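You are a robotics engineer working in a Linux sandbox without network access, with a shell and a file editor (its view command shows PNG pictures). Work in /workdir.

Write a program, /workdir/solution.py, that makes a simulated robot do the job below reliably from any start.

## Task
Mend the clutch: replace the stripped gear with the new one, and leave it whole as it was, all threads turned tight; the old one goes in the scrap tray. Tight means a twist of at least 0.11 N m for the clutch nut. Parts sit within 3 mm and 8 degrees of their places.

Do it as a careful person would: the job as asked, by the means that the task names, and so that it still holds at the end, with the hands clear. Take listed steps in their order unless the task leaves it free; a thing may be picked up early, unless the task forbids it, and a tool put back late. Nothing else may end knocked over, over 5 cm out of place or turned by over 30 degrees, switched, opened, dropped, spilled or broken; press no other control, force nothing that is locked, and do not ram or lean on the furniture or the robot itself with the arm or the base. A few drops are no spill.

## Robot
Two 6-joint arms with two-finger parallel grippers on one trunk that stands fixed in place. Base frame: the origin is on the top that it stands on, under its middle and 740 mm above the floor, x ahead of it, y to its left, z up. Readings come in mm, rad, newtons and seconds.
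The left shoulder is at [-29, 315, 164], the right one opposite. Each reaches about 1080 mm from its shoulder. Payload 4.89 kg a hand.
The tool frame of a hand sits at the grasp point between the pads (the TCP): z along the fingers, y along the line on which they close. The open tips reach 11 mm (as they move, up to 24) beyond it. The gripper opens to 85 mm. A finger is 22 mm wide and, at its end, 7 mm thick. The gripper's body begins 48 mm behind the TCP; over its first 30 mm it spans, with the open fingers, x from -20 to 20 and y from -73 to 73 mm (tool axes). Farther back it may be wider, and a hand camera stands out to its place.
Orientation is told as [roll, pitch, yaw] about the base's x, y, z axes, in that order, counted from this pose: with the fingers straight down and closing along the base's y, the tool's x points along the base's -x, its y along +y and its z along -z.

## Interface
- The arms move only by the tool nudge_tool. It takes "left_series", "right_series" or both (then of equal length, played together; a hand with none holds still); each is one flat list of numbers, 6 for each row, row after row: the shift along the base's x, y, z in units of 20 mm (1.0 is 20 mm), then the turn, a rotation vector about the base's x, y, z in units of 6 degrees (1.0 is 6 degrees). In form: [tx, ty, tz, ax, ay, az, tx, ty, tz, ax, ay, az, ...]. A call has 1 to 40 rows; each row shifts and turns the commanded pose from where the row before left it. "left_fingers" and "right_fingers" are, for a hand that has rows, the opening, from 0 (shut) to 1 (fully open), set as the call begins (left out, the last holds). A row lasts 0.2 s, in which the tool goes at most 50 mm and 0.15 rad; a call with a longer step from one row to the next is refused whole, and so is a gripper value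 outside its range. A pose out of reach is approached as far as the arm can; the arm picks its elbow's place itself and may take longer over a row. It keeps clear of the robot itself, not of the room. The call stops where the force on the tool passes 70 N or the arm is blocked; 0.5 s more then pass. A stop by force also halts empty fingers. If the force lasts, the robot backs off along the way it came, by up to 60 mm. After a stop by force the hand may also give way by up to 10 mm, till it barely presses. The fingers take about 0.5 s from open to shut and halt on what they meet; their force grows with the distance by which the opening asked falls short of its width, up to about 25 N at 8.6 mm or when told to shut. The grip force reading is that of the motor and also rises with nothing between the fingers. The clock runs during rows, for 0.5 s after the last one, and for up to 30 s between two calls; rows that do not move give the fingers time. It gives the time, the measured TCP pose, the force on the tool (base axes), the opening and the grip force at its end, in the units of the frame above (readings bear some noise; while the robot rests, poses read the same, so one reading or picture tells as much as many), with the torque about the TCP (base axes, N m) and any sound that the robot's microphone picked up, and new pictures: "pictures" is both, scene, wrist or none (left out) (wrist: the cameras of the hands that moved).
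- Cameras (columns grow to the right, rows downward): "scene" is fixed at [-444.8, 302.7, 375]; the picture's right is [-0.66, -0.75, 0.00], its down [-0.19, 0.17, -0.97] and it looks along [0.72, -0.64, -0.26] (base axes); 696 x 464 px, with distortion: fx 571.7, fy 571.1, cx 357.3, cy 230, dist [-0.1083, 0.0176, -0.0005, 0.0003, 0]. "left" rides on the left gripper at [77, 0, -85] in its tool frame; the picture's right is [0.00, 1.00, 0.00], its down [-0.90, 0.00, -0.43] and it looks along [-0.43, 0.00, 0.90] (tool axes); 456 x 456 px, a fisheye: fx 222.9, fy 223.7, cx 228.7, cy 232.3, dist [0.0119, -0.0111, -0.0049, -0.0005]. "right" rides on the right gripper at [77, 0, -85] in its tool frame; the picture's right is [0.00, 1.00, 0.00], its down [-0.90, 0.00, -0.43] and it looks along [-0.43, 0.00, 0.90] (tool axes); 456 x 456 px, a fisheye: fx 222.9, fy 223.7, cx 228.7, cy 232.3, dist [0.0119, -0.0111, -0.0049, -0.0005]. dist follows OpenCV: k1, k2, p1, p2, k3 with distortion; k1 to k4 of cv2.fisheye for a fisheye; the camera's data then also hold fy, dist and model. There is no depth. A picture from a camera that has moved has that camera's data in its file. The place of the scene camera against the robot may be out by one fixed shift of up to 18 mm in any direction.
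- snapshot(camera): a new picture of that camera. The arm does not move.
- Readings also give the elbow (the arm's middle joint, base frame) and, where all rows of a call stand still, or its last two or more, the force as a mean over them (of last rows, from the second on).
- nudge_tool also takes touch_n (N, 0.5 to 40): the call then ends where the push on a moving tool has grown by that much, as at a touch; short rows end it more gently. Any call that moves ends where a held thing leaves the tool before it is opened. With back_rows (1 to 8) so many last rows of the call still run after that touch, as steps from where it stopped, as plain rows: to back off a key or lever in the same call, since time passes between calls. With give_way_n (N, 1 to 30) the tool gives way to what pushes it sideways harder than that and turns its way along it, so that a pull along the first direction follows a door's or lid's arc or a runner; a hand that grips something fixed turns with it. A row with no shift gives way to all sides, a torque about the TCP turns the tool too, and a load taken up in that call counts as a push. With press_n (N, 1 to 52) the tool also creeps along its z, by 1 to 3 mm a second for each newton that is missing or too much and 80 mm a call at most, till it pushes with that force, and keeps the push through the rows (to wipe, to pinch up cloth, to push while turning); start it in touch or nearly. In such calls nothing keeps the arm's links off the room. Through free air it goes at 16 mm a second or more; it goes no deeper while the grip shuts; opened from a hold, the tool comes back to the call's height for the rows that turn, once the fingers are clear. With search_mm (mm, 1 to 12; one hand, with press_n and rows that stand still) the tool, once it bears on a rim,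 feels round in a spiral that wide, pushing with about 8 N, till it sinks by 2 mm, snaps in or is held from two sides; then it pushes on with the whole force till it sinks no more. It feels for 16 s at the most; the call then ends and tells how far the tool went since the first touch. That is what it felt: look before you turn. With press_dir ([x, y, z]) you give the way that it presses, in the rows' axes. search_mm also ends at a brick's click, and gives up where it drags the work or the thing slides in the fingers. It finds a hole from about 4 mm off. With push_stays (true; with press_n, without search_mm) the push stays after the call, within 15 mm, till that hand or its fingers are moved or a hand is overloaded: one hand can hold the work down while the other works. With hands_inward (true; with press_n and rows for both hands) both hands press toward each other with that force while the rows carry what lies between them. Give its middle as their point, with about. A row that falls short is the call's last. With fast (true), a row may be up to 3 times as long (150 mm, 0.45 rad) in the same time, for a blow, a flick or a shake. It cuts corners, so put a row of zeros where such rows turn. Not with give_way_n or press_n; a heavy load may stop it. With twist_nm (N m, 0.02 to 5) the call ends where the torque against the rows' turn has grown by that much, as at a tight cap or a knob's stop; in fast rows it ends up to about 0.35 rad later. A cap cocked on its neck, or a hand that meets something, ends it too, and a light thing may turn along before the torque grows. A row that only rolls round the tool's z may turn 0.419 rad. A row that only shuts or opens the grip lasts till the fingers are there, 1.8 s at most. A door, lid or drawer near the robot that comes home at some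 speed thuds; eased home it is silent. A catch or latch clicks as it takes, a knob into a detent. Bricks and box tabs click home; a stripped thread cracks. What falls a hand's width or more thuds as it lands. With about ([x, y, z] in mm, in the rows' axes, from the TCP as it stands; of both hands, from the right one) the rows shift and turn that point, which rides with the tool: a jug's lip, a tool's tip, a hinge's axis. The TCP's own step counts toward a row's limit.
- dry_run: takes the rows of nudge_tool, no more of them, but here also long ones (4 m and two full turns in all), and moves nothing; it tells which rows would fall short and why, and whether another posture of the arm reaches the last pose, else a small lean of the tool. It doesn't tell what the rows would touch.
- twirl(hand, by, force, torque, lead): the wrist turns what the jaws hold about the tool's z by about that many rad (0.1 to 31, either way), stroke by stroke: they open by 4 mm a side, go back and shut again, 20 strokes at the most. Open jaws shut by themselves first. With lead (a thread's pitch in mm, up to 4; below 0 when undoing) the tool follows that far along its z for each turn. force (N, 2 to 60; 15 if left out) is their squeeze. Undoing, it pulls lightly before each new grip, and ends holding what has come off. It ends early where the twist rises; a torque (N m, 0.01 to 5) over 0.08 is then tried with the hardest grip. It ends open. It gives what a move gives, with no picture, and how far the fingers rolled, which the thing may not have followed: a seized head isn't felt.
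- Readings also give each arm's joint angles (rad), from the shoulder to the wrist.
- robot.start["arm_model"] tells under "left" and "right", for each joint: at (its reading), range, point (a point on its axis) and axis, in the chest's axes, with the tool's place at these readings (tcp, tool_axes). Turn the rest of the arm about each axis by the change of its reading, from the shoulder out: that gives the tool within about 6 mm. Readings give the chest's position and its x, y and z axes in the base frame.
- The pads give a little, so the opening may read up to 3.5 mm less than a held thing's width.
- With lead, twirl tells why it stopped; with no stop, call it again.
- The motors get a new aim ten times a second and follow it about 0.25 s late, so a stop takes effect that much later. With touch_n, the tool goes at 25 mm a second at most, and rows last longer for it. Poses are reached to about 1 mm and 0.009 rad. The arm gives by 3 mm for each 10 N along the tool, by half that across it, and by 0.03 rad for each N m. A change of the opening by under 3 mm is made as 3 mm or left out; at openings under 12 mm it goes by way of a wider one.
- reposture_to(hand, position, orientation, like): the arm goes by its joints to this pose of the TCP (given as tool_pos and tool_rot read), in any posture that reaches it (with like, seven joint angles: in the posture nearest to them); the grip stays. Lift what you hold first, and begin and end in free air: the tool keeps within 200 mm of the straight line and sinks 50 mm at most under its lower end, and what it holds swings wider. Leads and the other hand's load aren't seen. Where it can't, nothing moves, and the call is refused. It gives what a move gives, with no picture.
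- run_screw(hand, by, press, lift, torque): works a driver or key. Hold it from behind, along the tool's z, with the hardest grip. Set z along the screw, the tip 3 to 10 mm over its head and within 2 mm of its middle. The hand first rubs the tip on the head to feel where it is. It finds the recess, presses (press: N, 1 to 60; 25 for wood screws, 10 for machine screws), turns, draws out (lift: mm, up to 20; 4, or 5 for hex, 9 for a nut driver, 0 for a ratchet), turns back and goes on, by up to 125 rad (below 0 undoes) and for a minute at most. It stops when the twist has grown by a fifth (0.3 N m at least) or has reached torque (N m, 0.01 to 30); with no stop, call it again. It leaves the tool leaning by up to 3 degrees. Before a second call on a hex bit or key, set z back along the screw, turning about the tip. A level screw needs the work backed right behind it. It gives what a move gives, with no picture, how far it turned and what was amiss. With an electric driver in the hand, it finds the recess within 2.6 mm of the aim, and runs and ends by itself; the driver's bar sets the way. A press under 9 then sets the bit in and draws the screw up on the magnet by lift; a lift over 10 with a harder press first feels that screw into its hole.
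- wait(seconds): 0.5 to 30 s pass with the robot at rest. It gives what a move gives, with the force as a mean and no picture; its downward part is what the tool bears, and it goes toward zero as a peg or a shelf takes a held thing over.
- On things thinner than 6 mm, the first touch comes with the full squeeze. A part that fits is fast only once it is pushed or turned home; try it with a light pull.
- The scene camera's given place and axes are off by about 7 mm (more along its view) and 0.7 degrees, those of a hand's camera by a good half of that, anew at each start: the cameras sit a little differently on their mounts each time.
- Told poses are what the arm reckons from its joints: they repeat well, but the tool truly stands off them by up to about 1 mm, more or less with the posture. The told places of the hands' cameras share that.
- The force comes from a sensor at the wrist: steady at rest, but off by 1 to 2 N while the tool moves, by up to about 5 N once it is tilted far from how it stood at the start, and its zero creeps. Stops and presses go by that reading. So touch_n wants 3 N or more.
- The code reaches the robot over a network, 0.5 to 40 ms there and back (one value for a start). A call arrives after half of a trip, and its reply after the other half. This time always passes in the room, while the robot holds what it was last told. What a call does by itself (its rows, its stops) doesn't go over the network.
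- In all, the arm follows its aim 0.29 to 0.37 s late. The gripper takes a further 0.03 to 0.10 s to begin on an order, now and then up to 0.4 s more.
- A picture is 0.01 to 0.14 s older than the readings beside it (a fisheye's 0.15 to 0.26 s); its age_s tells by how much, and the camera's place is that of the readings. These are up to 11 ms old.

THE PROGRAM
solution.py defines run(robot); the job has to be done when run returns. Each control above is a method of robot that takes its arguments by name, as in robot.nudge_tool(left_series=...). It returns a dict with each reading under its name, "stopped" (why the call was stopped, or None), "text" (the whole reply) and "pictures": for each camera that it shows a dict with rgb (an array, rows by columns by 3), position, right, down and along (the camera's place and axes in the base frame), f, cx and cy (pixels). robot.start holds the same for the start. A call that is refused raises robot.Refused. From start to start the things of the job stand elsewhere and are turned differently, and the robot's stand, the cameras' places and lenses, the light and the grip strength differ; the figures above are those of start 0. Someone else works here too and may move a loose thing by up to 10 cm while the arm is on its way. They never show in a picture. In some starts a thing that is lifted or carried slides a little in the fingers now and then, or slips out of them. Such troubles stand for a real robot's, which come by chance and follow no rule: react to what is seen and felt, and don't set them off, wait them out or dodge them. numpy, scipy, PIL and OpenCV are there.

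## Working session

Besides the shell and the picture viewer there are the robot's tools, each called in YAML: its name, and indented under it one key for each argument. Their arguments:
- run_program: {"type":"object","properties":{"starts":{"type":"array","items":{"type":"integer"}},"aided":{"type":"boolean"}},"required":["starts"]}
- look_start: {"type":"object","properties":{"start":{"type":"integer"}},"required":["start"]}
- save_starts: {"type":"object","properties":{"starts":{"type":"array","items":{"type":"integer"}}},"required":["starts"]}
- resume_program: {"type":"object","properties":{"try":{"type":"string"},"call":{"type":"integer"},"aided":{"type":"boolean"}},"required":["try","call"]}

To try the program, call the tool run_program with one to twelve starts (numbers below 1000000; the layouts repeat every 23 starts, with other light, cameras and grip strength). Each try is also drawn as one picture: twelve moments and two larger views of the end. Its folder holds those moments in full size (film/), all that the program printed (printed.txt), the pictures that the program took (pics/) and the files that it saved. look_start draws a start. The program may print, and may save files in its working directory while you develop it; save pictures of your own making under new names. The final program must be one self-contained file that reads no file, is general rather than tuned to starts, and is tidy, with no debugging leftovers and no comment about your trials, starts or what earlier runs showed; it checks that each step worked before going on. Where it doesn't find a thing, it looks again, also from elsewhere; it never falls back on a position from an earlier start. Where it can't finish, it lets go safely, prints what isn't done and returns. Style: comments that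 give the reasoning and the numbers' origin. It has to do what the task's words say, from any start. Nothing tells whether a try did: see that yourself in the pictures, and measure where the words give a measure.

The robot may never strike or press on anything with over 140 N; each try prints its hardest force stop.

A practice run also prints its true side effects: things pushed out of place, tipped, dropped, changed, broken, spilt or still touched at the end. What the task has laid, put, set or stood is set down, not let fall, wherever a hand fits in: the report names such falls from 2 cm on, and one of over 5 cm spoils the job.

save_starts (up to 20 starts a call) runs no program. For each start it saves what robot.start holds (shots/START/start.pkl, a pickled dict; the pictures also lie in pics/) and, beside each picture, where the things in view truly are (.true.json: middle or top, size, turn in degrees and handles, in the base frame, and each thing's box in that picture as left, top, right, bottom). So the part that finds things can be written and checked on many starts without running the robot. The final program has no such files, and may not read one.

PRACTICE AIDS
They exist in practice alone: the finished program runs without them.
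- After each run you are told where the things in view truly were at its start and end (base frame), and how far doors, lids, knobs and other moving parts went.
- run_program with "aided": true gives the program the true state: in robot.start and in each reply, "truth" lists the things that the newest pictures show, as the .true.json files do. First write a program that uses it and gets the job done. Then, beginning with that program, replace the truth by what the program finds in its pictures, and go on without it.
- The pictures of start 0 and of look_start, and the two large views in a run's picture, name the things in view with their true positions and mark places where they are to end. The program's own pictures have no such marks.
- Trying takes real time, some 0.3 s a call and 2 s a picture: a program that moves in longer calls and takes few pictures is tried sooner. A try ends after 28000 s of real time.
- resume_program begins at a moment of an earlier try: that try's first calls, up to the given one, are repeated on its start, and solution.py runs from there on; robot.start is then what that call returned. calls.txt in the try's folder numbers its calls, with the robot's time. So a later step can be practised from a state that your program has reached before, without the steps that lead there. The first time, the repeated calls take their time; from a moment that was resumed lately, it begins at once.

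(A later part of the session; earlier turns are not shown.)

```bash
mkdir -p /workdir/src && cd /workdir/src && cat > a_head.py <<'EOF'
"""Mend the slipper clutch with the left hand and its camera.

Lengths are in mm, angles in degrees and forces in N, in the base frame unless said otherwise.
A pose of the hand is [x, y, z, yaw, pitch]: the TCP, the turn about the vertical, and the lean
about the line on which the fingers close.
"""
from dataclasses import dataclass

import cv2
import numpy as np
from scipy import ndimage, optimize
from scipy.spatial.transform import Rotation


class Trouble(Exception):
    """The job cannot go on."""


class Retry(Trouble):
    """A step went wrong in a way that a new look and a new try can mend."""


def unit_vector(degrees):
    return np.array([np.cos(np.radians(degrees)), np.sin(np.radians(degrees))])


def wrap(degrees, low=-180.0):
    return (degrees - low) % 360.0 + low


def distance(a, b):
    return float(np.linalg.norm(np.asarray(a)[:2] - np.asarray(b)[:2]))


EOF
cat > b_hand.py <<'EOF'
# ---------------------------------------------------------------------------------------------
# The hands
# ---------------------------------------------------------------------------------------------

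FINGERS_DOWN = np.diag([-1.0, 1.0, -1.0])
ROW_UNITS = np.array([20.0, 20.0, 20.0, 6.0, 6.0, 6.0])
STILL = [[0.0] * 6]
# The last joint reads the first joint (52 to 86 degrees over the mat) plus the yaw, and ends at
# 175 degrees either way. That leaves these yaws with 5 degrees to spare.
YAW_MIN, YAW_MAX = -220.0, 80.0
TRAVEL_Z = 152.0                      # a carried part passes 15 mm over the loosened nut
OPEN_PLACE = (200.0, -170.0, 220.0)   # far enough from the mast and the right arm for any yaw


def attitude(yaw, pitch=0.0):
    return Rotation.from_euler("xyz", [0.0, pitch, yaw], degrees=True).as_matrix() @ FINGERS_DOWN


def tip_reach(opening):
    """How far the fingertips stand beyond the TCP; they swing back on an arc as they open."""
    return float(np.interp(opening, [0, 22, 36, 49, 60, 85], [23.8, 24.0, 23.0, 21.0, 19.0, 10.8]))


def raised(pose, by):
    return np.asarray(pose, float) + [0.0, 0.0, by, 0.0, 0.0]


def hand_points(opening):
    """Points that fill the fingers, the gripper's body and the camera, in the tool frame."""
    tip, half = tip_reach(opening), opening / 2
    boxes = [(-11, 11, half, half + 8, tip - 16, tip),
             (-13, 13, half, half + 18, tip - 36, tip - 16),
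             (-20, 20, 0, half + 34, -48, tip - 36),
             (-30, 30, 0, 73, -80, -48),
             (30, 100, 0, 24, -100, -62)]
    points = []
    for box in boxes:
        axes = [np.linspace(a, b, int((b - a) // 8) + 2) for a, b in zip(box[::2], box[1::2])]
        side = np.stack(np.meshgrid(*axes), -1).reshape(-1, 3)
        points += [side, side * [1, -1, 1]]
    return np.vstack(points)


def clearance(pose, opening, posts):
    """Least gap between the hand and upright cylinders, each given as (x, y, radius, top)."""
    if not len(posts):
        return np.inf
    posts = np.asarray(posts, float)
    points = hand_points(opening) @ attitude(*pose[3:]).T + pose[:3]
    beside = np.linalg.norm(points[:, None, :2] - posts[:, :2], axis=2) - posts[:, 2]
    return float(np.maximum(beside, points[:, 2:] - posts[:, 3]).min())


def park_right_arm(robot):
    """Swing the right arm round its base to the rear: at rest it stands over the mat."""
    start = robot.start
    base = np.array(start["arm_model"]["right"]["point"][0][:2])
    here = np.array(start["right_tool_pos"])
    radius = distance(here, base)
    bearing = np.degrees(np.arctan2(here[1] - base[1], here[0] - base[0]))
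    # Stretched to 650 mm, the upper arm leans away from the mat. A bearing of -148 degrees keeps
    # the first joint 10 degrees short of its end.
    count = int(max(abs(bearing + 148) / 3.5, abs(650 - radius) / 30)) + 1
    bearings = np.linspace(bearing, -148.0, count + 1)
    path = np.c_[base + np.linspace(radius, 650.0, count + 1)[:, None] * unit_vector(bearings).T,
                 np.linspace(here[2], 330.0, count + 1), np.zeros((count + 1, 2)), bearings]
    rows = np.diff(path, axis=0) / ROW_UNITS
    for first in range(0, count, 40):
        reply = robot.nudge_tool(right_series=rows[first:first + 40].ravel().tolist())
        if reply["stopped"]:
            raise Trouble("the right arm cannot get out of the way")
    return reply


class Hand:
    """The left hand. Rows shift the commanded pose, which no reading tells, so it is kept here."""

    def __init__(self, robot):
        self.robot = robot
        self.reply = robot.start
        self.held_width = None
        self.take_measured()

    @property
    def position(self):
        return np.array(self.reply["left_tool_pos"], float)

    @property
    def axes(self):
        return Rotation.from_euler("xyz", self.reply["left_tool_rot"]).as_matrix() @ FINGERS_DOWN

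    @property
    def width(self):
        return self.reply["left_grip_width"]

    @property
    def force(self):
        return np.array(self.reply.get("left_mean force", self.reply["left_wrist_force"]), float)

    @property
    def twist(self):
        return self.reply["left_ft_torque"][2]

    @property
    def pose(self):
        _, pitch, yaw = Rotation.from_matrix(self.aim_axes @ FINGERS_DOWN).as_euler("xyz", degrees=True)
        return np.array([*self.aim, wrap(yaw, YAW_MIN - 30), pitch])

    def take_measured(self):
        self.aim, self.aim_axes = self.position, self.axes

    def rows_to(self, poses, step, turn=7.5):
        """Rows through the poses, none longer than step (mm) and turn (degrees)."""
        rows, start, place, axes = [], self.pose, self.aim, self.aim_axes
        for goal in np.array(poses, float).reshape(-1, 5):
            change = goal - start
            count = int(max(np.linalg.norm(change[:3]) / step, np.linalg.norm(change[3:]) / turn)) + 1
            for k in range(1, count + 1):
                pose = start + change * k / count
                new_axes = attitude(*pose[3:])
                turning = Rotation.from_matrix(new_axes @ axes.T).as_rotvec(degrees=True)
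                rows.append([*(pose[:3] - place), *turning])
                place, axes = pose[:3], new_axes
            start = goal
        return rows

    def play(self, rows, opening=None, picture=False, **options):
        """Run rows of mm and degrees. Tells whether a touch or twist that was asked for ended them."""
        if opening is not None:
            options["left_fingers"] = min(opening / 85.0, 1.0)
            self.held_width = None
        rows = np.array(rows, float)
        for first in range(0, len(rows), 40):
            batch = rows[first:first + 40]
            last = first + 40 >= len(rows)
            self.reply = self.robot.nudge_tool(left_series=(batch / ROW_UNITS).ravel().tolist(),
                                               pictures="wrist" if picture and last else "none", **options)
            for row in batch:
                self.aim = self.aim + row[:3]
                self.aim_axes = Rotation.from_rotvec(row[3:], degrees=True).as_matrix() @ self.aim_axes
            stopped = self.reply["stopped"] or ""
            short = "out of reach" in self.reply["text"]
            # Poses are reached to about 1 mm; a larger gap means that the aim is not what was thought.
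            if stopped or short or "press_n" in options or np.linalg.norm(self.position - self.aim) > 1.5:
                self.take_measured()
            if self.held_width is not None and self.width < self.held_width - 4:
                self.held_width = None
                raise Retry("the part slipped out of the fingers")
            if short:
                raise Retry("the arm fell short of its pose")
            if stopped:
                if "as was asked" in stopped:
                    return True
                raise Retry(f"a move was stopped ({stopped})")
        return False

    def go(self, *poses, step=45.0, **options):
        gentle = self.held_width is not None   # brisk turns shift a part in the fingers
        rows = self.rows_to(poses, min(step, 25.0) if gentle else step, 5.0 if gentle else 7.5)
        return self.play(rows, **options)

    def settle(self, pose, within=0.45):
        """Go to a pose and take out what the readings show to be left of the sideways error."""
        self.go(pose)
        for _ in range(3):
            if distance(self.position, pose) < within:
                break
            self.aim = self.position
            self.go(pose)

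    def feel_down(self, z, step=1.0):
        """Sink to z or to a touch. Rows of 1 mm stop before a held part slides in the fingers."""
        return self.go(raised(self.pose, z - self.aim[2]), step=step, touch_n=3.0)

    def rise(self, z, step=45.0):
        for _ in range(2):   # after a hard press the aim lies well below the hand
            if self.position[2] < z - 3:
                self.go(raised(self.pose, z - self.aim[2]), step=step)

    def roll_rows(self, degrees, step):
        count = int(abs(degrees) / step) + 1
        return [[0.0, 0.0, 0.0, 0.0, 0.0, degrees / count]] * count

    def fingers(self, opening):
        self.play(STILL * 3, opening=opening)

    def picture(self):
        """The arm lags by up to 0.37 s and the picture by 0.26 s, so rest before taking it."""
        self.play(STILL, picture=True)
        return self.reply["pictures"]["left"]

    def reaches(self, *poses):
        rows = np.array(self.rows_to(poses, step=2000.0, turn=45.0)) / ROW_UNITS
        return "every row is in reach" in self.robot.dry_run(left_series=rows.ravel().tolist())["text"]

    def way_to(self, pose, then=()):
        """Poses that lead up, across and down to a pose from which `then` can follow, or None."""
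        here, pose = self.pose, np.asarray(pose, float)
        if distance(here, pose) < 8 and np.abs(here - pose)[3:].max() < 3:
            ways = [[pose]]
        else:
            up, over = (raised(p, max(TRAVEL_Z - p[2], 0.0)) for p in (here, pose))
            ways = [[up, over, pose],
                    [up, [*OPEN_PLACE, *here[3:]], [*OPEN_PLACE, *pose[3:]], over, pose]]
        return next((way for way in ways if self.reaches(*way, *then)), None)

    def travel(self, pose, **options):
        way = self.way_to(pose)
        if way is None:
            raise Retry("the arm finds no way to its next pose")
        self.go(*way, **options)


EOF
cat > d_job.py <<'EOF'
# ---------------------------------------------------------------------------------------------
# The job
# ---------------------------------------------------------------------------------------------

ATTEMPTS = 5
LOOK_BACK = 40.0       # with the hand this far to the side, a held part does not hide the unit
SURVEY_POSES = [(200, -180, 330, 0, 0), (150, -180, 330, -90, 0), (170, -300, 300, -180, 0),
                (110, -180, 330, -200, 0), (230, -80, 330, 0, 0), (250, -320, 300, -30, 0)]
MAT_GRID = np.stack(np.meshgrid(np.arange(40, 311, 10.0), np.arange(-330, 1, 10.0)), -1).reshape(-1, 2)


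def yaws_near(yaw, spacing=20):
    """All usable yaws, the nearest to the given one first."""
    return sorted(np.arange(YAW_MIN, YAW_MAX + 1, spacing), key=lambda other: abs(other - yaw))


class Job:
    def __init__(self, robot):
        self.robot = robot
        self.hand = Hand(robot)
        self.eye = Eye()
        self.nut, self.spring, self.plate, self.old_gear, self.new_gear = self.parts = make_parts()
        self.unit = None            # x and y of the shaft, and the bearing of the motor from it
        self.tray = None            # x, y and yaw
        self.stand = None           # x and y
        self.held = None            # the underside's middle of the held part, in the tool frame
        self.shifted = np.zeros(2)  # how far this program has moved the unit on purpose
        self.nut_top = None         # TCP height at which the shut fingers touch the tight nut
        self.overview = None

    # ----- knowing where things are -----

    def view(self):
        picture = self.hand.picture()
        return self.eye.view(picture, self.hand)

    def stack(self):
        return [part for part in self.parts if part.on_shaft]

    def survey(self, *finders):
        """Look from above, and from elsewhere if need be, until each finder has found its thing."""
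        finders = list(finders)
        for pose in SURVEY_POSES:
            way = self.hand.way_to(pose)
            if way is None:
                continue
            self.hand.go(*way)
            view = self.view()
            if pose == SURVEY_POSES[0] or self.overview is None:
                self.overview = view
            finders = [finder for finder in finders if not finder(view)]
            if not finders:
                return
        raise Trouble("a thing is not to be found (" + ", ".join(f.__name__ for f in finders) + ")")

    def spot_unit(self, view):
        found = self.eye.search_unit(view, self.stack())
        self.unit = self.unit if found is None else found
        return found is not None

    def spot_tray(self, view):
        found = self.eye.search_tray(view)
        self.tray = self.tray if found is None else found
        return found is not None

    def spot_new_gear(self, view):
        found = self.eye.search_part(view, self.new_gear)
        if found is not None:
            self.stand = self.new_gear.xy = found
        return found is not None

    def look_at_unit(self, yaws, z=TRAVEL_Z):
        """Measure the unit from close by with the first of the yaws that the arm reaches."""
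        for _ in range(ATTEMPTS):
            poses = [[*(self.unit[:2] + back * unit_vector(yaw)), height, yaw, 0.0]
                     for height in (z, z + 70) for yaw in yaws for back in (LOOK_BACK, 0.0)]
            self.hand.go(*self.first_way(poses)[1])
            view = self.view()
            found = self.eye.fit_unit(view, self.unit, self.stack())
            if found is None:
                self.survey(self.spot_unit, self.spot_tray)
                continue
            moved = distance(found, self.unit)
            self.unit = found
            if moved < 15:
                return view
        raise Trouble("the drive unit cannot be measured")

    def first_way(self, poses, then=lambda pose: ()):
        for pose in poses:
            way = self.hand.way_to(pose, then(np.asarray(pose, float)))
            if way is not None:
                return np.asarray(pose, float), way
        raise Retry("the arm reaches none of the poses that would do")

    def calibrate(self):
        views = []
        for yaw, z in ((60, 220), (-30, TRAVEL_Z), (-120, 220), (-120, TRAVEL_Z), (-210, TRAVEL_Z), (-210, 220)):
            views.append(self.look_at_unit(yaws_near(yaw)[:5], z))
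        self.unit = self.eye.calibrate(views, self.unit, self.stack())

    def posts(self, but=None):
        """What stands on the mat, as upright cylinders (x, y, radius, top)."""
        along = unit_vector(self.unit[2])
        posts = [(*(self.unit[:2] + u * along), radius, top) for u, radius, top in UNIT_POSTS]
        edge = np.linspace(-48, 48, 13)
        rim = np.vstack([np.c_[edge, edge * 0 + side] for side in (-48, 48)])
        turn = np.array([unit_vector(self.tray[2]), unit_vector(self.tray[2] + 90)])
        posts += [(*point, 3.0, TRAY_RIM) for point in np.vstack([rim, rim[:, ::-1]]) @ turn + self.tray[:2]]
        posts.append((*self.stand, 45.0, STAND_PLATE))
        return posts + [(*part.xy, part.radius, part.z + part.height)
                        for part in self.parts if part.xy is not None and part is not but]

    # ----- poses for gripping -----

    def grip_pose(self, part, xy, z, yaw, pitch=0.0):
        """The pose in which the fingers hold a part whose underside is at z."""
        dip = 11 * abs(np.sin(np.radians(pitch)))   # a leaning finger's corner is lower than its middle
        tips = max(z + part.tips, 1.5) + dip
        return np.array([*([*xy, tips] - tip_reach(part.width) * attitude(yaw, pitch)[:, 2]), yaw, pitch])

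    def shaft_yaws(self, part):
        """Yaws for work on the shaft. Fingers round a gear have to keep away from the pinion."""
        yaws = yaws_near(self.hand.pose[3])
        if part.is_gear:
            yaws = [wrap(self.unit[2] + half + off, YAW_MIN) for off in (0, 15, -15, 30, -30) for half in (0, 180)]
            yaws = [yaw for yaw in yaws if yaw <= YAW_MAX]
        return yaws

    def table_poses(self, part, xy, z, pitches=(0.0,)):
        """Grip poses for a part off the unit, those with room to spare first."""
        posts = self.posts(but=part)
        poses = [self.grip_pose(part, xy, z, yaw, pitch)
                 for pitch in pitches for yaw in yaws_near(self.hand.pose[3], 15)]
        gaps = [clearance(pose, part.width + 14, posts) for pose in poses]
        order = sorted(range(len(poses)), key=lambda i: (abs(poses[i][4]), -min(gaps[i], 5.0)))
        return [poses[i] for i in order if gaps[i] > 0]

    # ----- taking parts -----

    def close_on(self, part, pose, z):
        """Sink round a part with open fingers and grip it."""
        hand = self.hand
        if hand.feel_down(pose[2], step=4.0):
            raise Retry(f"the fingers met something on their way to the {part.name}")
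        hand.fingers(0)
        if abs(hand.width - part.width) > 3:
            hand.fingers(part.width + 14)
            raise Retry(f"the fingers did not find the {part.name}")
        hand.held_width = hand.width
        self.held = hand.axes.T @ (np.array([*self.target, z]) - hand.position)
        self.held[1] = 0.0   # closing fingers centre a part between them

    def take_from_shaft(self, part, z):
        hand = self.hand
        self.look_at_unit(self.shaft_yaws(part))
        poses = [self.grip_pose(part, self.unit[:2], z, yaw) for yaw in self.shaft_yaws(part)]
        pose, _ = self.first_way(poses)
        hand.go(raised(pose, TRAVEL_Z - pose[2]), raised(pose, 20), opening=part.width + 14)
        self.target = self.unit[:2]
        self.close_on(part, pose, z)

    def take_from_table(self, part):
        hand = self.hand
        for _ in range(ATTEMPTS):
            poses = self.table_poses(part, part.xy, part.z, (0.0, -8.0, -16.0, 8.0, 16.0, -24.0))
            hover, way = self.first_way([raised(pose, 45) for pose in poses], lambda pose: [raised(pose, -45)])
            hand.go(*way, opening=part.width + 24)
            found = self.eye.fit_part(self.view(), part)
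            if found is None:
                self.find_again(part)
                continue
            moved = distance(found, part.xy)
            part.xy = found
            if moved < 8:
                pose = self.grip_pose(part, found, part.z, *hover[3:])
                hand.go(raised(pose, 25), opening=part.width + 14)
                self.target = found
                self.close_on(part, pose, part.z)
                return
        raise Trouble(f"the {part.name} cannot be measured")

    def find_again(self, part):
        def spot_part(view):
            found = self.eye.search_part(view, part)
            part.xy = part.xy if found is None else found
            return found is not None
        self.survey(self.spot_unit, self.spot_tray, spot_part)

    def take(self, part):
        hand = self.hand
        if part.on_shaft:
            self.take_from_shaft(part, part.seat if part is not self.nut else NUT_FREE)
            # Slowly, as the bore has only half a millimetre of play on the shaft.
            hand.rise(hand.aim[2] + SHAFT_TOP + 6 - part.seat, step=5.0)
        else:
            self.take_from_table(part)
            hand.rise(hand.aim[2] + 15, step=5.0)
        part.on_shaft, part.xy = False, None

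    # ----- putting parts down -----

    def held_pose(self, xy, z, yaw, pitch=0.0):
        """The pose that brings the held part's underside to the given place."""
        return np.array([*([*xy, z] - attitude(yaw, pitch) @ self.held), yaw, pitch])

    def set_down(self, part, xy, z, poses, room=10.0):
        hand = self.hand
        hovers = [self.held_pose(xy, z + 25, *pose[3:]) for pose in poses]
        hover, way = self.first_way(hovers, lambda pose: [raised(pose, -27)])
        hand.go(*way)
        if hand.feel_down(hover[2] - 18, step=3.0) or not hand.feel_down(hover[2] - 31):
            raise Retry(f"the {part.name} did not meet the surface where it should")
        hand.fingers(part.width + room)
        part.xy, part.z = np.array(xy), z
        hand.go(raised(hand.pose, 45), step=15.0)

    def free_spots(self, part):
        """Bare places on the mat, near the unit but with room for the hand."""
        posts = np.array(self.posts(but=part))
        gaps = (np.linalg.norm(MAT_GRID[:, None] - posts[:, :2], axis=2) - posts[:, 2]).min(axis=1)
        good = (gaps > part.radius + 25) & self.eye.bare(self.overview, MAT_GRID, part.radius + 20)
        good &= np.linalg.norm(MAT_GRID - self.tray[:2], axis=1) > 70
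        # The hand needs about 150 mm round the mast and 220 mm round the right arm's base to turn freely.
        cost = (np.linalg.norm(MAT_GRID - self.unit[:2], axis=1) + 3 * np.maximum(part.radius + 50 - gaps, 0)
                + 3 * np.maximum(150 - np.linalg.norm(MAT_GRID, axis=1), 0)
                + 3 * np.maximum(220 - np.linalg.norm(MAT_GRID - (60, -420), axis=1), 0))
        return MAT_GRID[good][np.argsort(cost[good])]

    def lay_aside(self, part):
        pitch = self.hand.pose[4]
        for xy in self.free_spots(part)[:40:4]:
            poses = self.table_poses(part, xy, 0.0, (round(pitch / 4) * 4.0,))
            if poses and self.hand.way_to(poses[0]) is not None:
                self.set_down(part, xy, 0.0, poses)
                return
        raise Trouble(f"there is no room for the {part.name}")

    def scrap(self, part):
        self.survey(self.spot_tray)
        poses = self.table_poses(part, self.tray[:2], TRAY_FLOOR)
        self.set_down(part, self.tray[:2], TRAY_FLOOR, poses, room=7.0)

    def mount(self, part):
        """Thread the held part onto the shaft and lower it to its seat."""
        hand = self.hand
        if abs(hand.pose[4]) > 3:
            self.lay_aside(part)
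            raise Retry(f"the {part.name} has to be taken with upright fingers")
        seat = NUT_FREE if part is self.nut else part.seat
        for _ in range(3):
            view = self.look_at_unit(self.shaft_yaws(part))
            self.held = self.eye.fit_held(view, part, self.held)
            hovers = [self.held_pose(self.unit[:2], SHAFT_TOP + 5, yaw) for yaw in self.shaft_yaws(part)]
            hover, _ = self.first_way(hovers, lambda pose: [raised(pose, seat - SHAFT_TOP - 5)])
            hand.go(raised(hover, TRAVEL_Z - hover[2]))
            hand.settle(hover)
            level = hover[2] - SHAFT_TOP - 5   # TCP height less the height of the part's underside
            if hand.feel_down(level + SHAFT_TOP - 6) and hand.position[2] > level + SHAFT_TOP - 2.8:
                # It stands on the chamfers: a light press lets it slide to the middle.
                hand.play(STILL * 5, press_n=6.0, give_way_n=1.0)
                if hand.position[2] > level + SHAFT_TOP - 2.5:
                    hand.rise(TRAVEL_Z)
                    continue
            if part is not self.nut:
                hand.feel_down(level + seat + 4, step=2.0)
                hand.feel_down(level + seat - 4)
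            if abs(hand.position[2] - level - seat) < 2.5:
                hand.fingers(part.width + 10)
                part.on_shaft = True
                hand.rise(TRAVEL_Z, step=15.0)
                return
            hand.rise(TRAVEL_Z, step=5.0)
        self.lay_aside(part)
        raise Retry(f"the {part.name} did not go down the shaft")

    def transfer(self, part, put):
        for attempt in range(ATTEMPTS):
            try:
                self.take(part)
                put(part)
                return
            except Retry as why:
                print(f"{why}; trying again")
                self.recover(part)
        raise Trouble(f"the {part.name} could not be moved")

    def recover(self, part):
        hand = self.hand
        if hand.held_width is not None:
            hand.rise(TRAVEL_Z, step=10.0)
            self.lay_aside(part)
        hand.rise(TRAVEL_Z, step=15.0)
        if part.xy is None and not part.on_shaft:
            hand.fingers(85)
            part.z = 0.0
            self.find_again(part)

    # ----- the nut -----

    def free_yaws(self):
        """The longest run of yaws through which the hand can turn the nut."""
        usable = [yaw for yaw in np.arange(YAW_MIN, YAW_MAX + 1, 20)
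                  if self.hand.way_to([*self.unit[:2], 112.0, yaw, 0.0]) is not None]
        runs = np.split(usable, np.flatnonzero(np.diff(usable) > 20) + 1)
        run = max(runs, key=len)
        if len(run) < 5:
            raise Trouble("the hand has no room to turn the nut")
        return run[0] + 5, run[-1] - 5

    def touch_nut(self, yaw):
        """Set the shut fingers on top of the nut and tell the height of the TCP."""
        hand = self.hand
        self.look_at_unit(yaws_near(yaw))
        over = np.array([*self.unit[:2], 140.0, yaw, 0.0])
        hand.travel(raised(over, TRAVEL_Z - 140), opening=0)
        hand.settle(over, within=0.7)
        if not hand.feel_down(124.0):
            raise Retry("the nut is not under the fingers")
        return hand.position[2]

    def press_on_nut(self, force):
        hand = self.hand
        hand.play(STILL * 4, press_n=force, push_stays=True)
        # The arm gives sideways by 1.5 mm for each 10 N; yielding that much leaves a straight push.
        hand.play([[*(0.15 * hand.force[:2]), 0, 0, 0, 0]] + STILL * 2, press_n=force, push_stays=True)

    def stroke(self, start, end, z, **options):
        """Turn the nut from one yaw to another, pressing so that the unit does not turn with it."""
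        hand = self.hand
        pose = np.array([*self.unit[:2], z, start, 0.0])
        if abs(start - hand.pose[3]) > 10:
            hand.play(hand.roll_rows(start - hand.pose[3], 23.0))
        hand.go(pose, step=10.0)
        hand.fingers(0)
        if abs(hand.width - self.nut.width) > 3:
            raise Retry("the fingers did not find the nut")
        rows = STILL * 2 + hand.roll_rows(end - start, options.pop("step", 23.0))
        stopped = hand.play(rows, press_n=7.0, **options)
        self.unit[:2] = hand.position[:2]
        hand.fingers(self.nut.width + 12)
        return stopped

    def unscrew(self):
        hand = self.hand
        low, high = self.free_yaws()
        self.nut_top = self.touch_nut(low)
        self.press_on_nut(30.0)
        hand.play(hand.roll_rows(60.0, 10.0), press_n=30.0)
        hand.rise(TRAVEL_Z)
        self.look_at_unit(yaws_near(hand.pose[3]))
        hand.go([*self.unit[:2], TRAVEL_Z, hand.pose[3], 0.0], opening=self.nut.width + 12)
        turns = 60 / 360
        while turns < 6.3:
            self.stroke(low, high, 121.0 + turns)
            turns += (high - low) / 360
        hand.rise(TRAVEL_Z)

    def screw_on(self):
        hand = self.hand
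        low, high = self.free_yaws()
        self.look_at_unit(yaws_near(high))
        hand.go([*self.unit[:2], TRAVEL_Z, hand.pose[3], 0.0], opening=self.nut.width + 12)
        turns = 0.0
        while turns < 8:
            near_end = turns + (high - low) / 360 > 5.0
            options = dict(twist_nm=0.05, step=10.0) if near_end else {}
            if self.stroke(high, low, 127.0 - turns, **options):
                break
            turns += (high - low) / 360
        hand.rise(TRAVEL_Z)
        top = self.touch_nut(high)
        print("nut top", top, self.nut_top)
        self.press_on_nut(48.0)
        twists = []
        for _ in range(20):
            hand.play(hand.roll_rows(-5.0, 3.0), press_n=48.0, push_stays=True)
            twists.append(hand.twist)
            if len(twists) >= 4 and np.mean(twists[-4:]) > 0.18:
                break
        print("twists", twists)
        hand.rise(TRAVEL_Z)

    def do(self):
        park_right_arm(self.robot)
        self.survey(self.spot_unit, self.spot_tray, self.spot_new_gear)
        self.calibrate()
        self.unscrew()
        for part in (self.nut, self.spring, self.plate):
            self.transfer(part, self.lay_aside)
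        self.transfer(self.old_gear, self.scrap)
        for part in (self.new_gear, self.plate, self.spring, self.nut):
            self.transfer(part, self.mount)
        self.screw_on()
        self.hand.fingers(85)
        self.survey(self.spot_unit)


def run(robot):
    job = Job(robot)
    try:
        job.do()
    except Trouble as why:
        print(f"Not done: {why}.")
EOF
cat > c_aid.py <<'EOF'
import pickle, time
SHAFT_TOP = 101.0
NUT_FREE = 97.5
TRAY_FLOOR, TRAY_RIM = 4.0, 22.0
STAND_PLATE = 6.0
UNIT_POSTS = [(-30, 27, 56), (-10, 24, 56), (32, 22, 68), (0, 26, 70), (0, 12, 112)]


@dataclass(eq=False)
class Part:
    name: str
    width: float
    radius: float
    height: float
    tips: float
    seat: float
    on_shaft: bool = True
    xy: np.ndarray = None
    z: float = 0.0

    @property
    def is_gear(self):
        return self.name.endswith("gear")


def make_parts():
    return (Part("clutch nut", 21.5, 11, 13, 2.5, 92), Part("clutch spring", 11, 5.5, 14, 2.5, 78),
            Part("pressure plate", 16, 18, 13, 5.5, 65), Part("stripped gear", 49, 24.5, 7, 0.5, 58),
            Part("new gear", 49, 24.5, 7, 0.0, 58, on_shaft=False, z=13.0))


def T(reply):
    return {t['name']: t for t in reply.get('truth', []) if 'centre' in t}


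class Eye:
    n = 0
    def view(s, picture, hand):
        import sys
        f = sys._getframe(2)
        v = dict(pic=picture, p=hand.position, R=hand.axes, width=hand.width, held=hand.held_width, truth=T(hand.reply), who=f.f_code.co_name, t=hand.reply['time_s'])
        s.n += 1
        pickle.dump(v, open(f'view{s.n:03d}.pkl', 'wb'))
        return v
    def search_unit(s, v, stack):
        t = v['truth'].get('drive unit')
        if t is None: return None
        return np.array([*(np.array(t['centre'][:2]) + 2 * unit_vector(t['yaw'])), t['yaw']])
    def fit_unit(s, v, guess, stack):
        u = s.search_unit(v, stack)
        return u if u is not None and distance(u, guess) < 20 else None
    def calibrate(s, views, unit, stack): return s.search_unit(views[-1], stack)
    def search_tray(s, v):
        t = v['truth'].get('scrap tray')
        return None if t is None else np.array([*t['centre'][:2], t['yaw']])
    def search_part(s, v, part):
        t = v['truth'].get(part.name)
        if t is not None and t['tilt'] > 10: raise Trouble(f'tilted {t}')
        return None if t is None else np.array(t['centre'][:2])
    def fit_part(s, v, part):
        u = s.search_part(v, part)
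        return u if u is not None and distance(u, part.xy) < 20 else None
    def fit_held(s, v, part, held):
        t = v['truth'].get(part.name)
        if t is None: return held
        h = v['R'].T @ (np.array(t['centre']) - [0, 0, part.height / 2] - v['p'])
        print('   held', part.name, np.round(held, 1), 'true', np.round(h, 1), t['tilt'])
        return h if np.linalg.norm(h - held) > 1.3 else held
    def bare(s, v, grid, r):
        t = v['truth']['leaflet']
        return (grid - t['centre'][:2]) @ unit_vector(t['yaw'] + 90) < -96 - r


EOF
cat > z_debug.py <<'EOF'


# ---- development only ----
import sys, time
_play = Hand.play
_seen = {}
LOG = open('log.txt', 'w')
def _dbg_play(self, rows, opening=None, picture=False, **o):
    f = sys._getframe(1); names = []
    while f and len(names) < 4:
        names.append(f.f_code.co_name); f = f.f_back
    try:
        return _play(self, rows, opening, picture, **o)
    finally:
        l = self.reply
        extra = [x for x in l['text'].split('\n') if not x.startswith(('time_s', 'left_', 'right_', 'chest', 'left joints', 'right joints'))]
        print(l['time_s'], '<'.join(names), len(rows), opening, o or '', 'pos', l['left_tool_pos'], 'aim', np.round(self.pose, 1).tolist(), 'F', np.round(self.force, 1).tolist(), 'Tz', self.twist, 'w', self.width, l['left_grasp_force'], [x[:110] for x in extra] or '', file=LOG)
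        for t in l.get('truth', []):
            if 'centre' not in t or t['name'] in ('leaflet',) or 'plug' in t['name']: continue
            c = np.array(t['centre']); rel = self.axes.T @ (c - self.position)
            old = _seen.get(t['name'])
            if old is not None:
                still = np.linalg.norm(c - old[0]) < 2.1 and abs(t['tilt'] - old[2]) < 3 and (t['name'] != 'drive unit' or abs(wrap(t['yaw'] - old[3])) < 3)
                rides = np.linalg.norm(rel - old[1]) < 1.8 and abs(t['tilt'] - old[2]) < 3 and t['name'] != 'drive unit'
                if not still and not rides:
                    print('      MOVED', t['name'], old[0].tolist(), '->', c.tolist(), 'rel', np.round(old[1], 1).tolist(), '->', np.round(rel, 1).tolist(), 'tilt', old[2], t['tilt'], 'yaw', old[3], t['yaw'], file=LOG)
            _seen[t['name']] = (c, rel, t['tilt'], t['yaw'])
        LOG.flush()
Hand.play = _dbg_play
_run = run
def run(robot):
    t0 = time.time()
    _run(robot)
    print('real', round(time.time() - t0), {k: (v[0].tolist(), v[2], v[3]) for k, v in _seen.items() if k in ('drive unit', 'clutch nut')})
EOF
cd /workdir && cat src/a_head.py src/b_hand.py src/c_aid.py src/d_job.py src/z_debug.py > solution.py && python -c "import ast;ast.parse(open('solution.py').read())"
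```

```text
(no output)
```

run_program:
  starts: [1]
  aided: true

```text
start 1: the program ran to its end; ended at 431 s after 303 calls; force stops 0; side effects: slipper nut is still touched; picture: runs/020_start1/film.png
truly, at the start (base frame, mm): drive unit middle [136.0, -205.0, 51.0], turned -86.0 degrees; new gear middle [161.0, -327.0, 17.0], turned -110.0 degrees; pressure plate middle [136.0, -207.0, 71.0], turned -86.0 degrees; clutch spring middle [136.0, -207.0, 85.0], turned -86.0 degrees; clutch nut middle [136.0, -207.0, 98.0], turned -86.0 degrees; stripped gear middle [136.0, -207.0, 62.0], turned -86.0 degrees; scrap tray top [150.0, -25.0, 4.0], turned -90.0 degrees; leaflet middle [329.0, -108.0, 133.0], turned -82.0 degrees; scrap tray middle [150.0, -25.0, 11.0], turned -90.0 degrees
truly, at the end (base frame, mm): drive unit middle [134.0, -213.0, 51.0], turned -85.0 degrees; new gear middle [134.0, -215.0, 62.0], turned -74.0 degrees; pressure plate middle [134.0, -215.0, 71.0], turned -114.0 degrees; clutch spring middle [134.0, -215.0, 85.0], turned -85.0 degrees; clutch nut middle [134.0, -215.0, 98.0], turned 86.0 degrees; stripped gear middle [149.0, -25.0, 8.0], turned 13.0 degrees; scrap tray top [150.0, -25.0, 4.0], turned -90.0 degrees; gear stand middle [161.0, -327.0, 9.0], turned -110.0 degrees; leaflet middle [329.0, -108.0, 133.0], turned -82.0 degrees; scrap tray middle [150.0, -25.0, 11.0], turned -90.0 degrees
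   held new gear [ 0.9  0.  21. ] true [ 1.1 -0.4 21.2] 0
   held pressure plate [-0.1  0.  30. ] true [ 0.7 -0.1 30. ] 0
   held clutch spring [ 0.4  0.  26.2] true [-0.2 -0.5 26.3] 1
   held clutch nut [-0.1  0.  26.2] true [-0.1 -0.8 25.8] 1
Not done: a move was stopped (stopped in row 17 (left hand): the torque grew by the amount asked; the commanded pose is now the measured one).
real 437 {'drive unit': ([134.0, -213.0, 51.0], 0, -85.0), 'clutch nut': ([134.0, -215.0, 98.0], 0, 86.0)}
```

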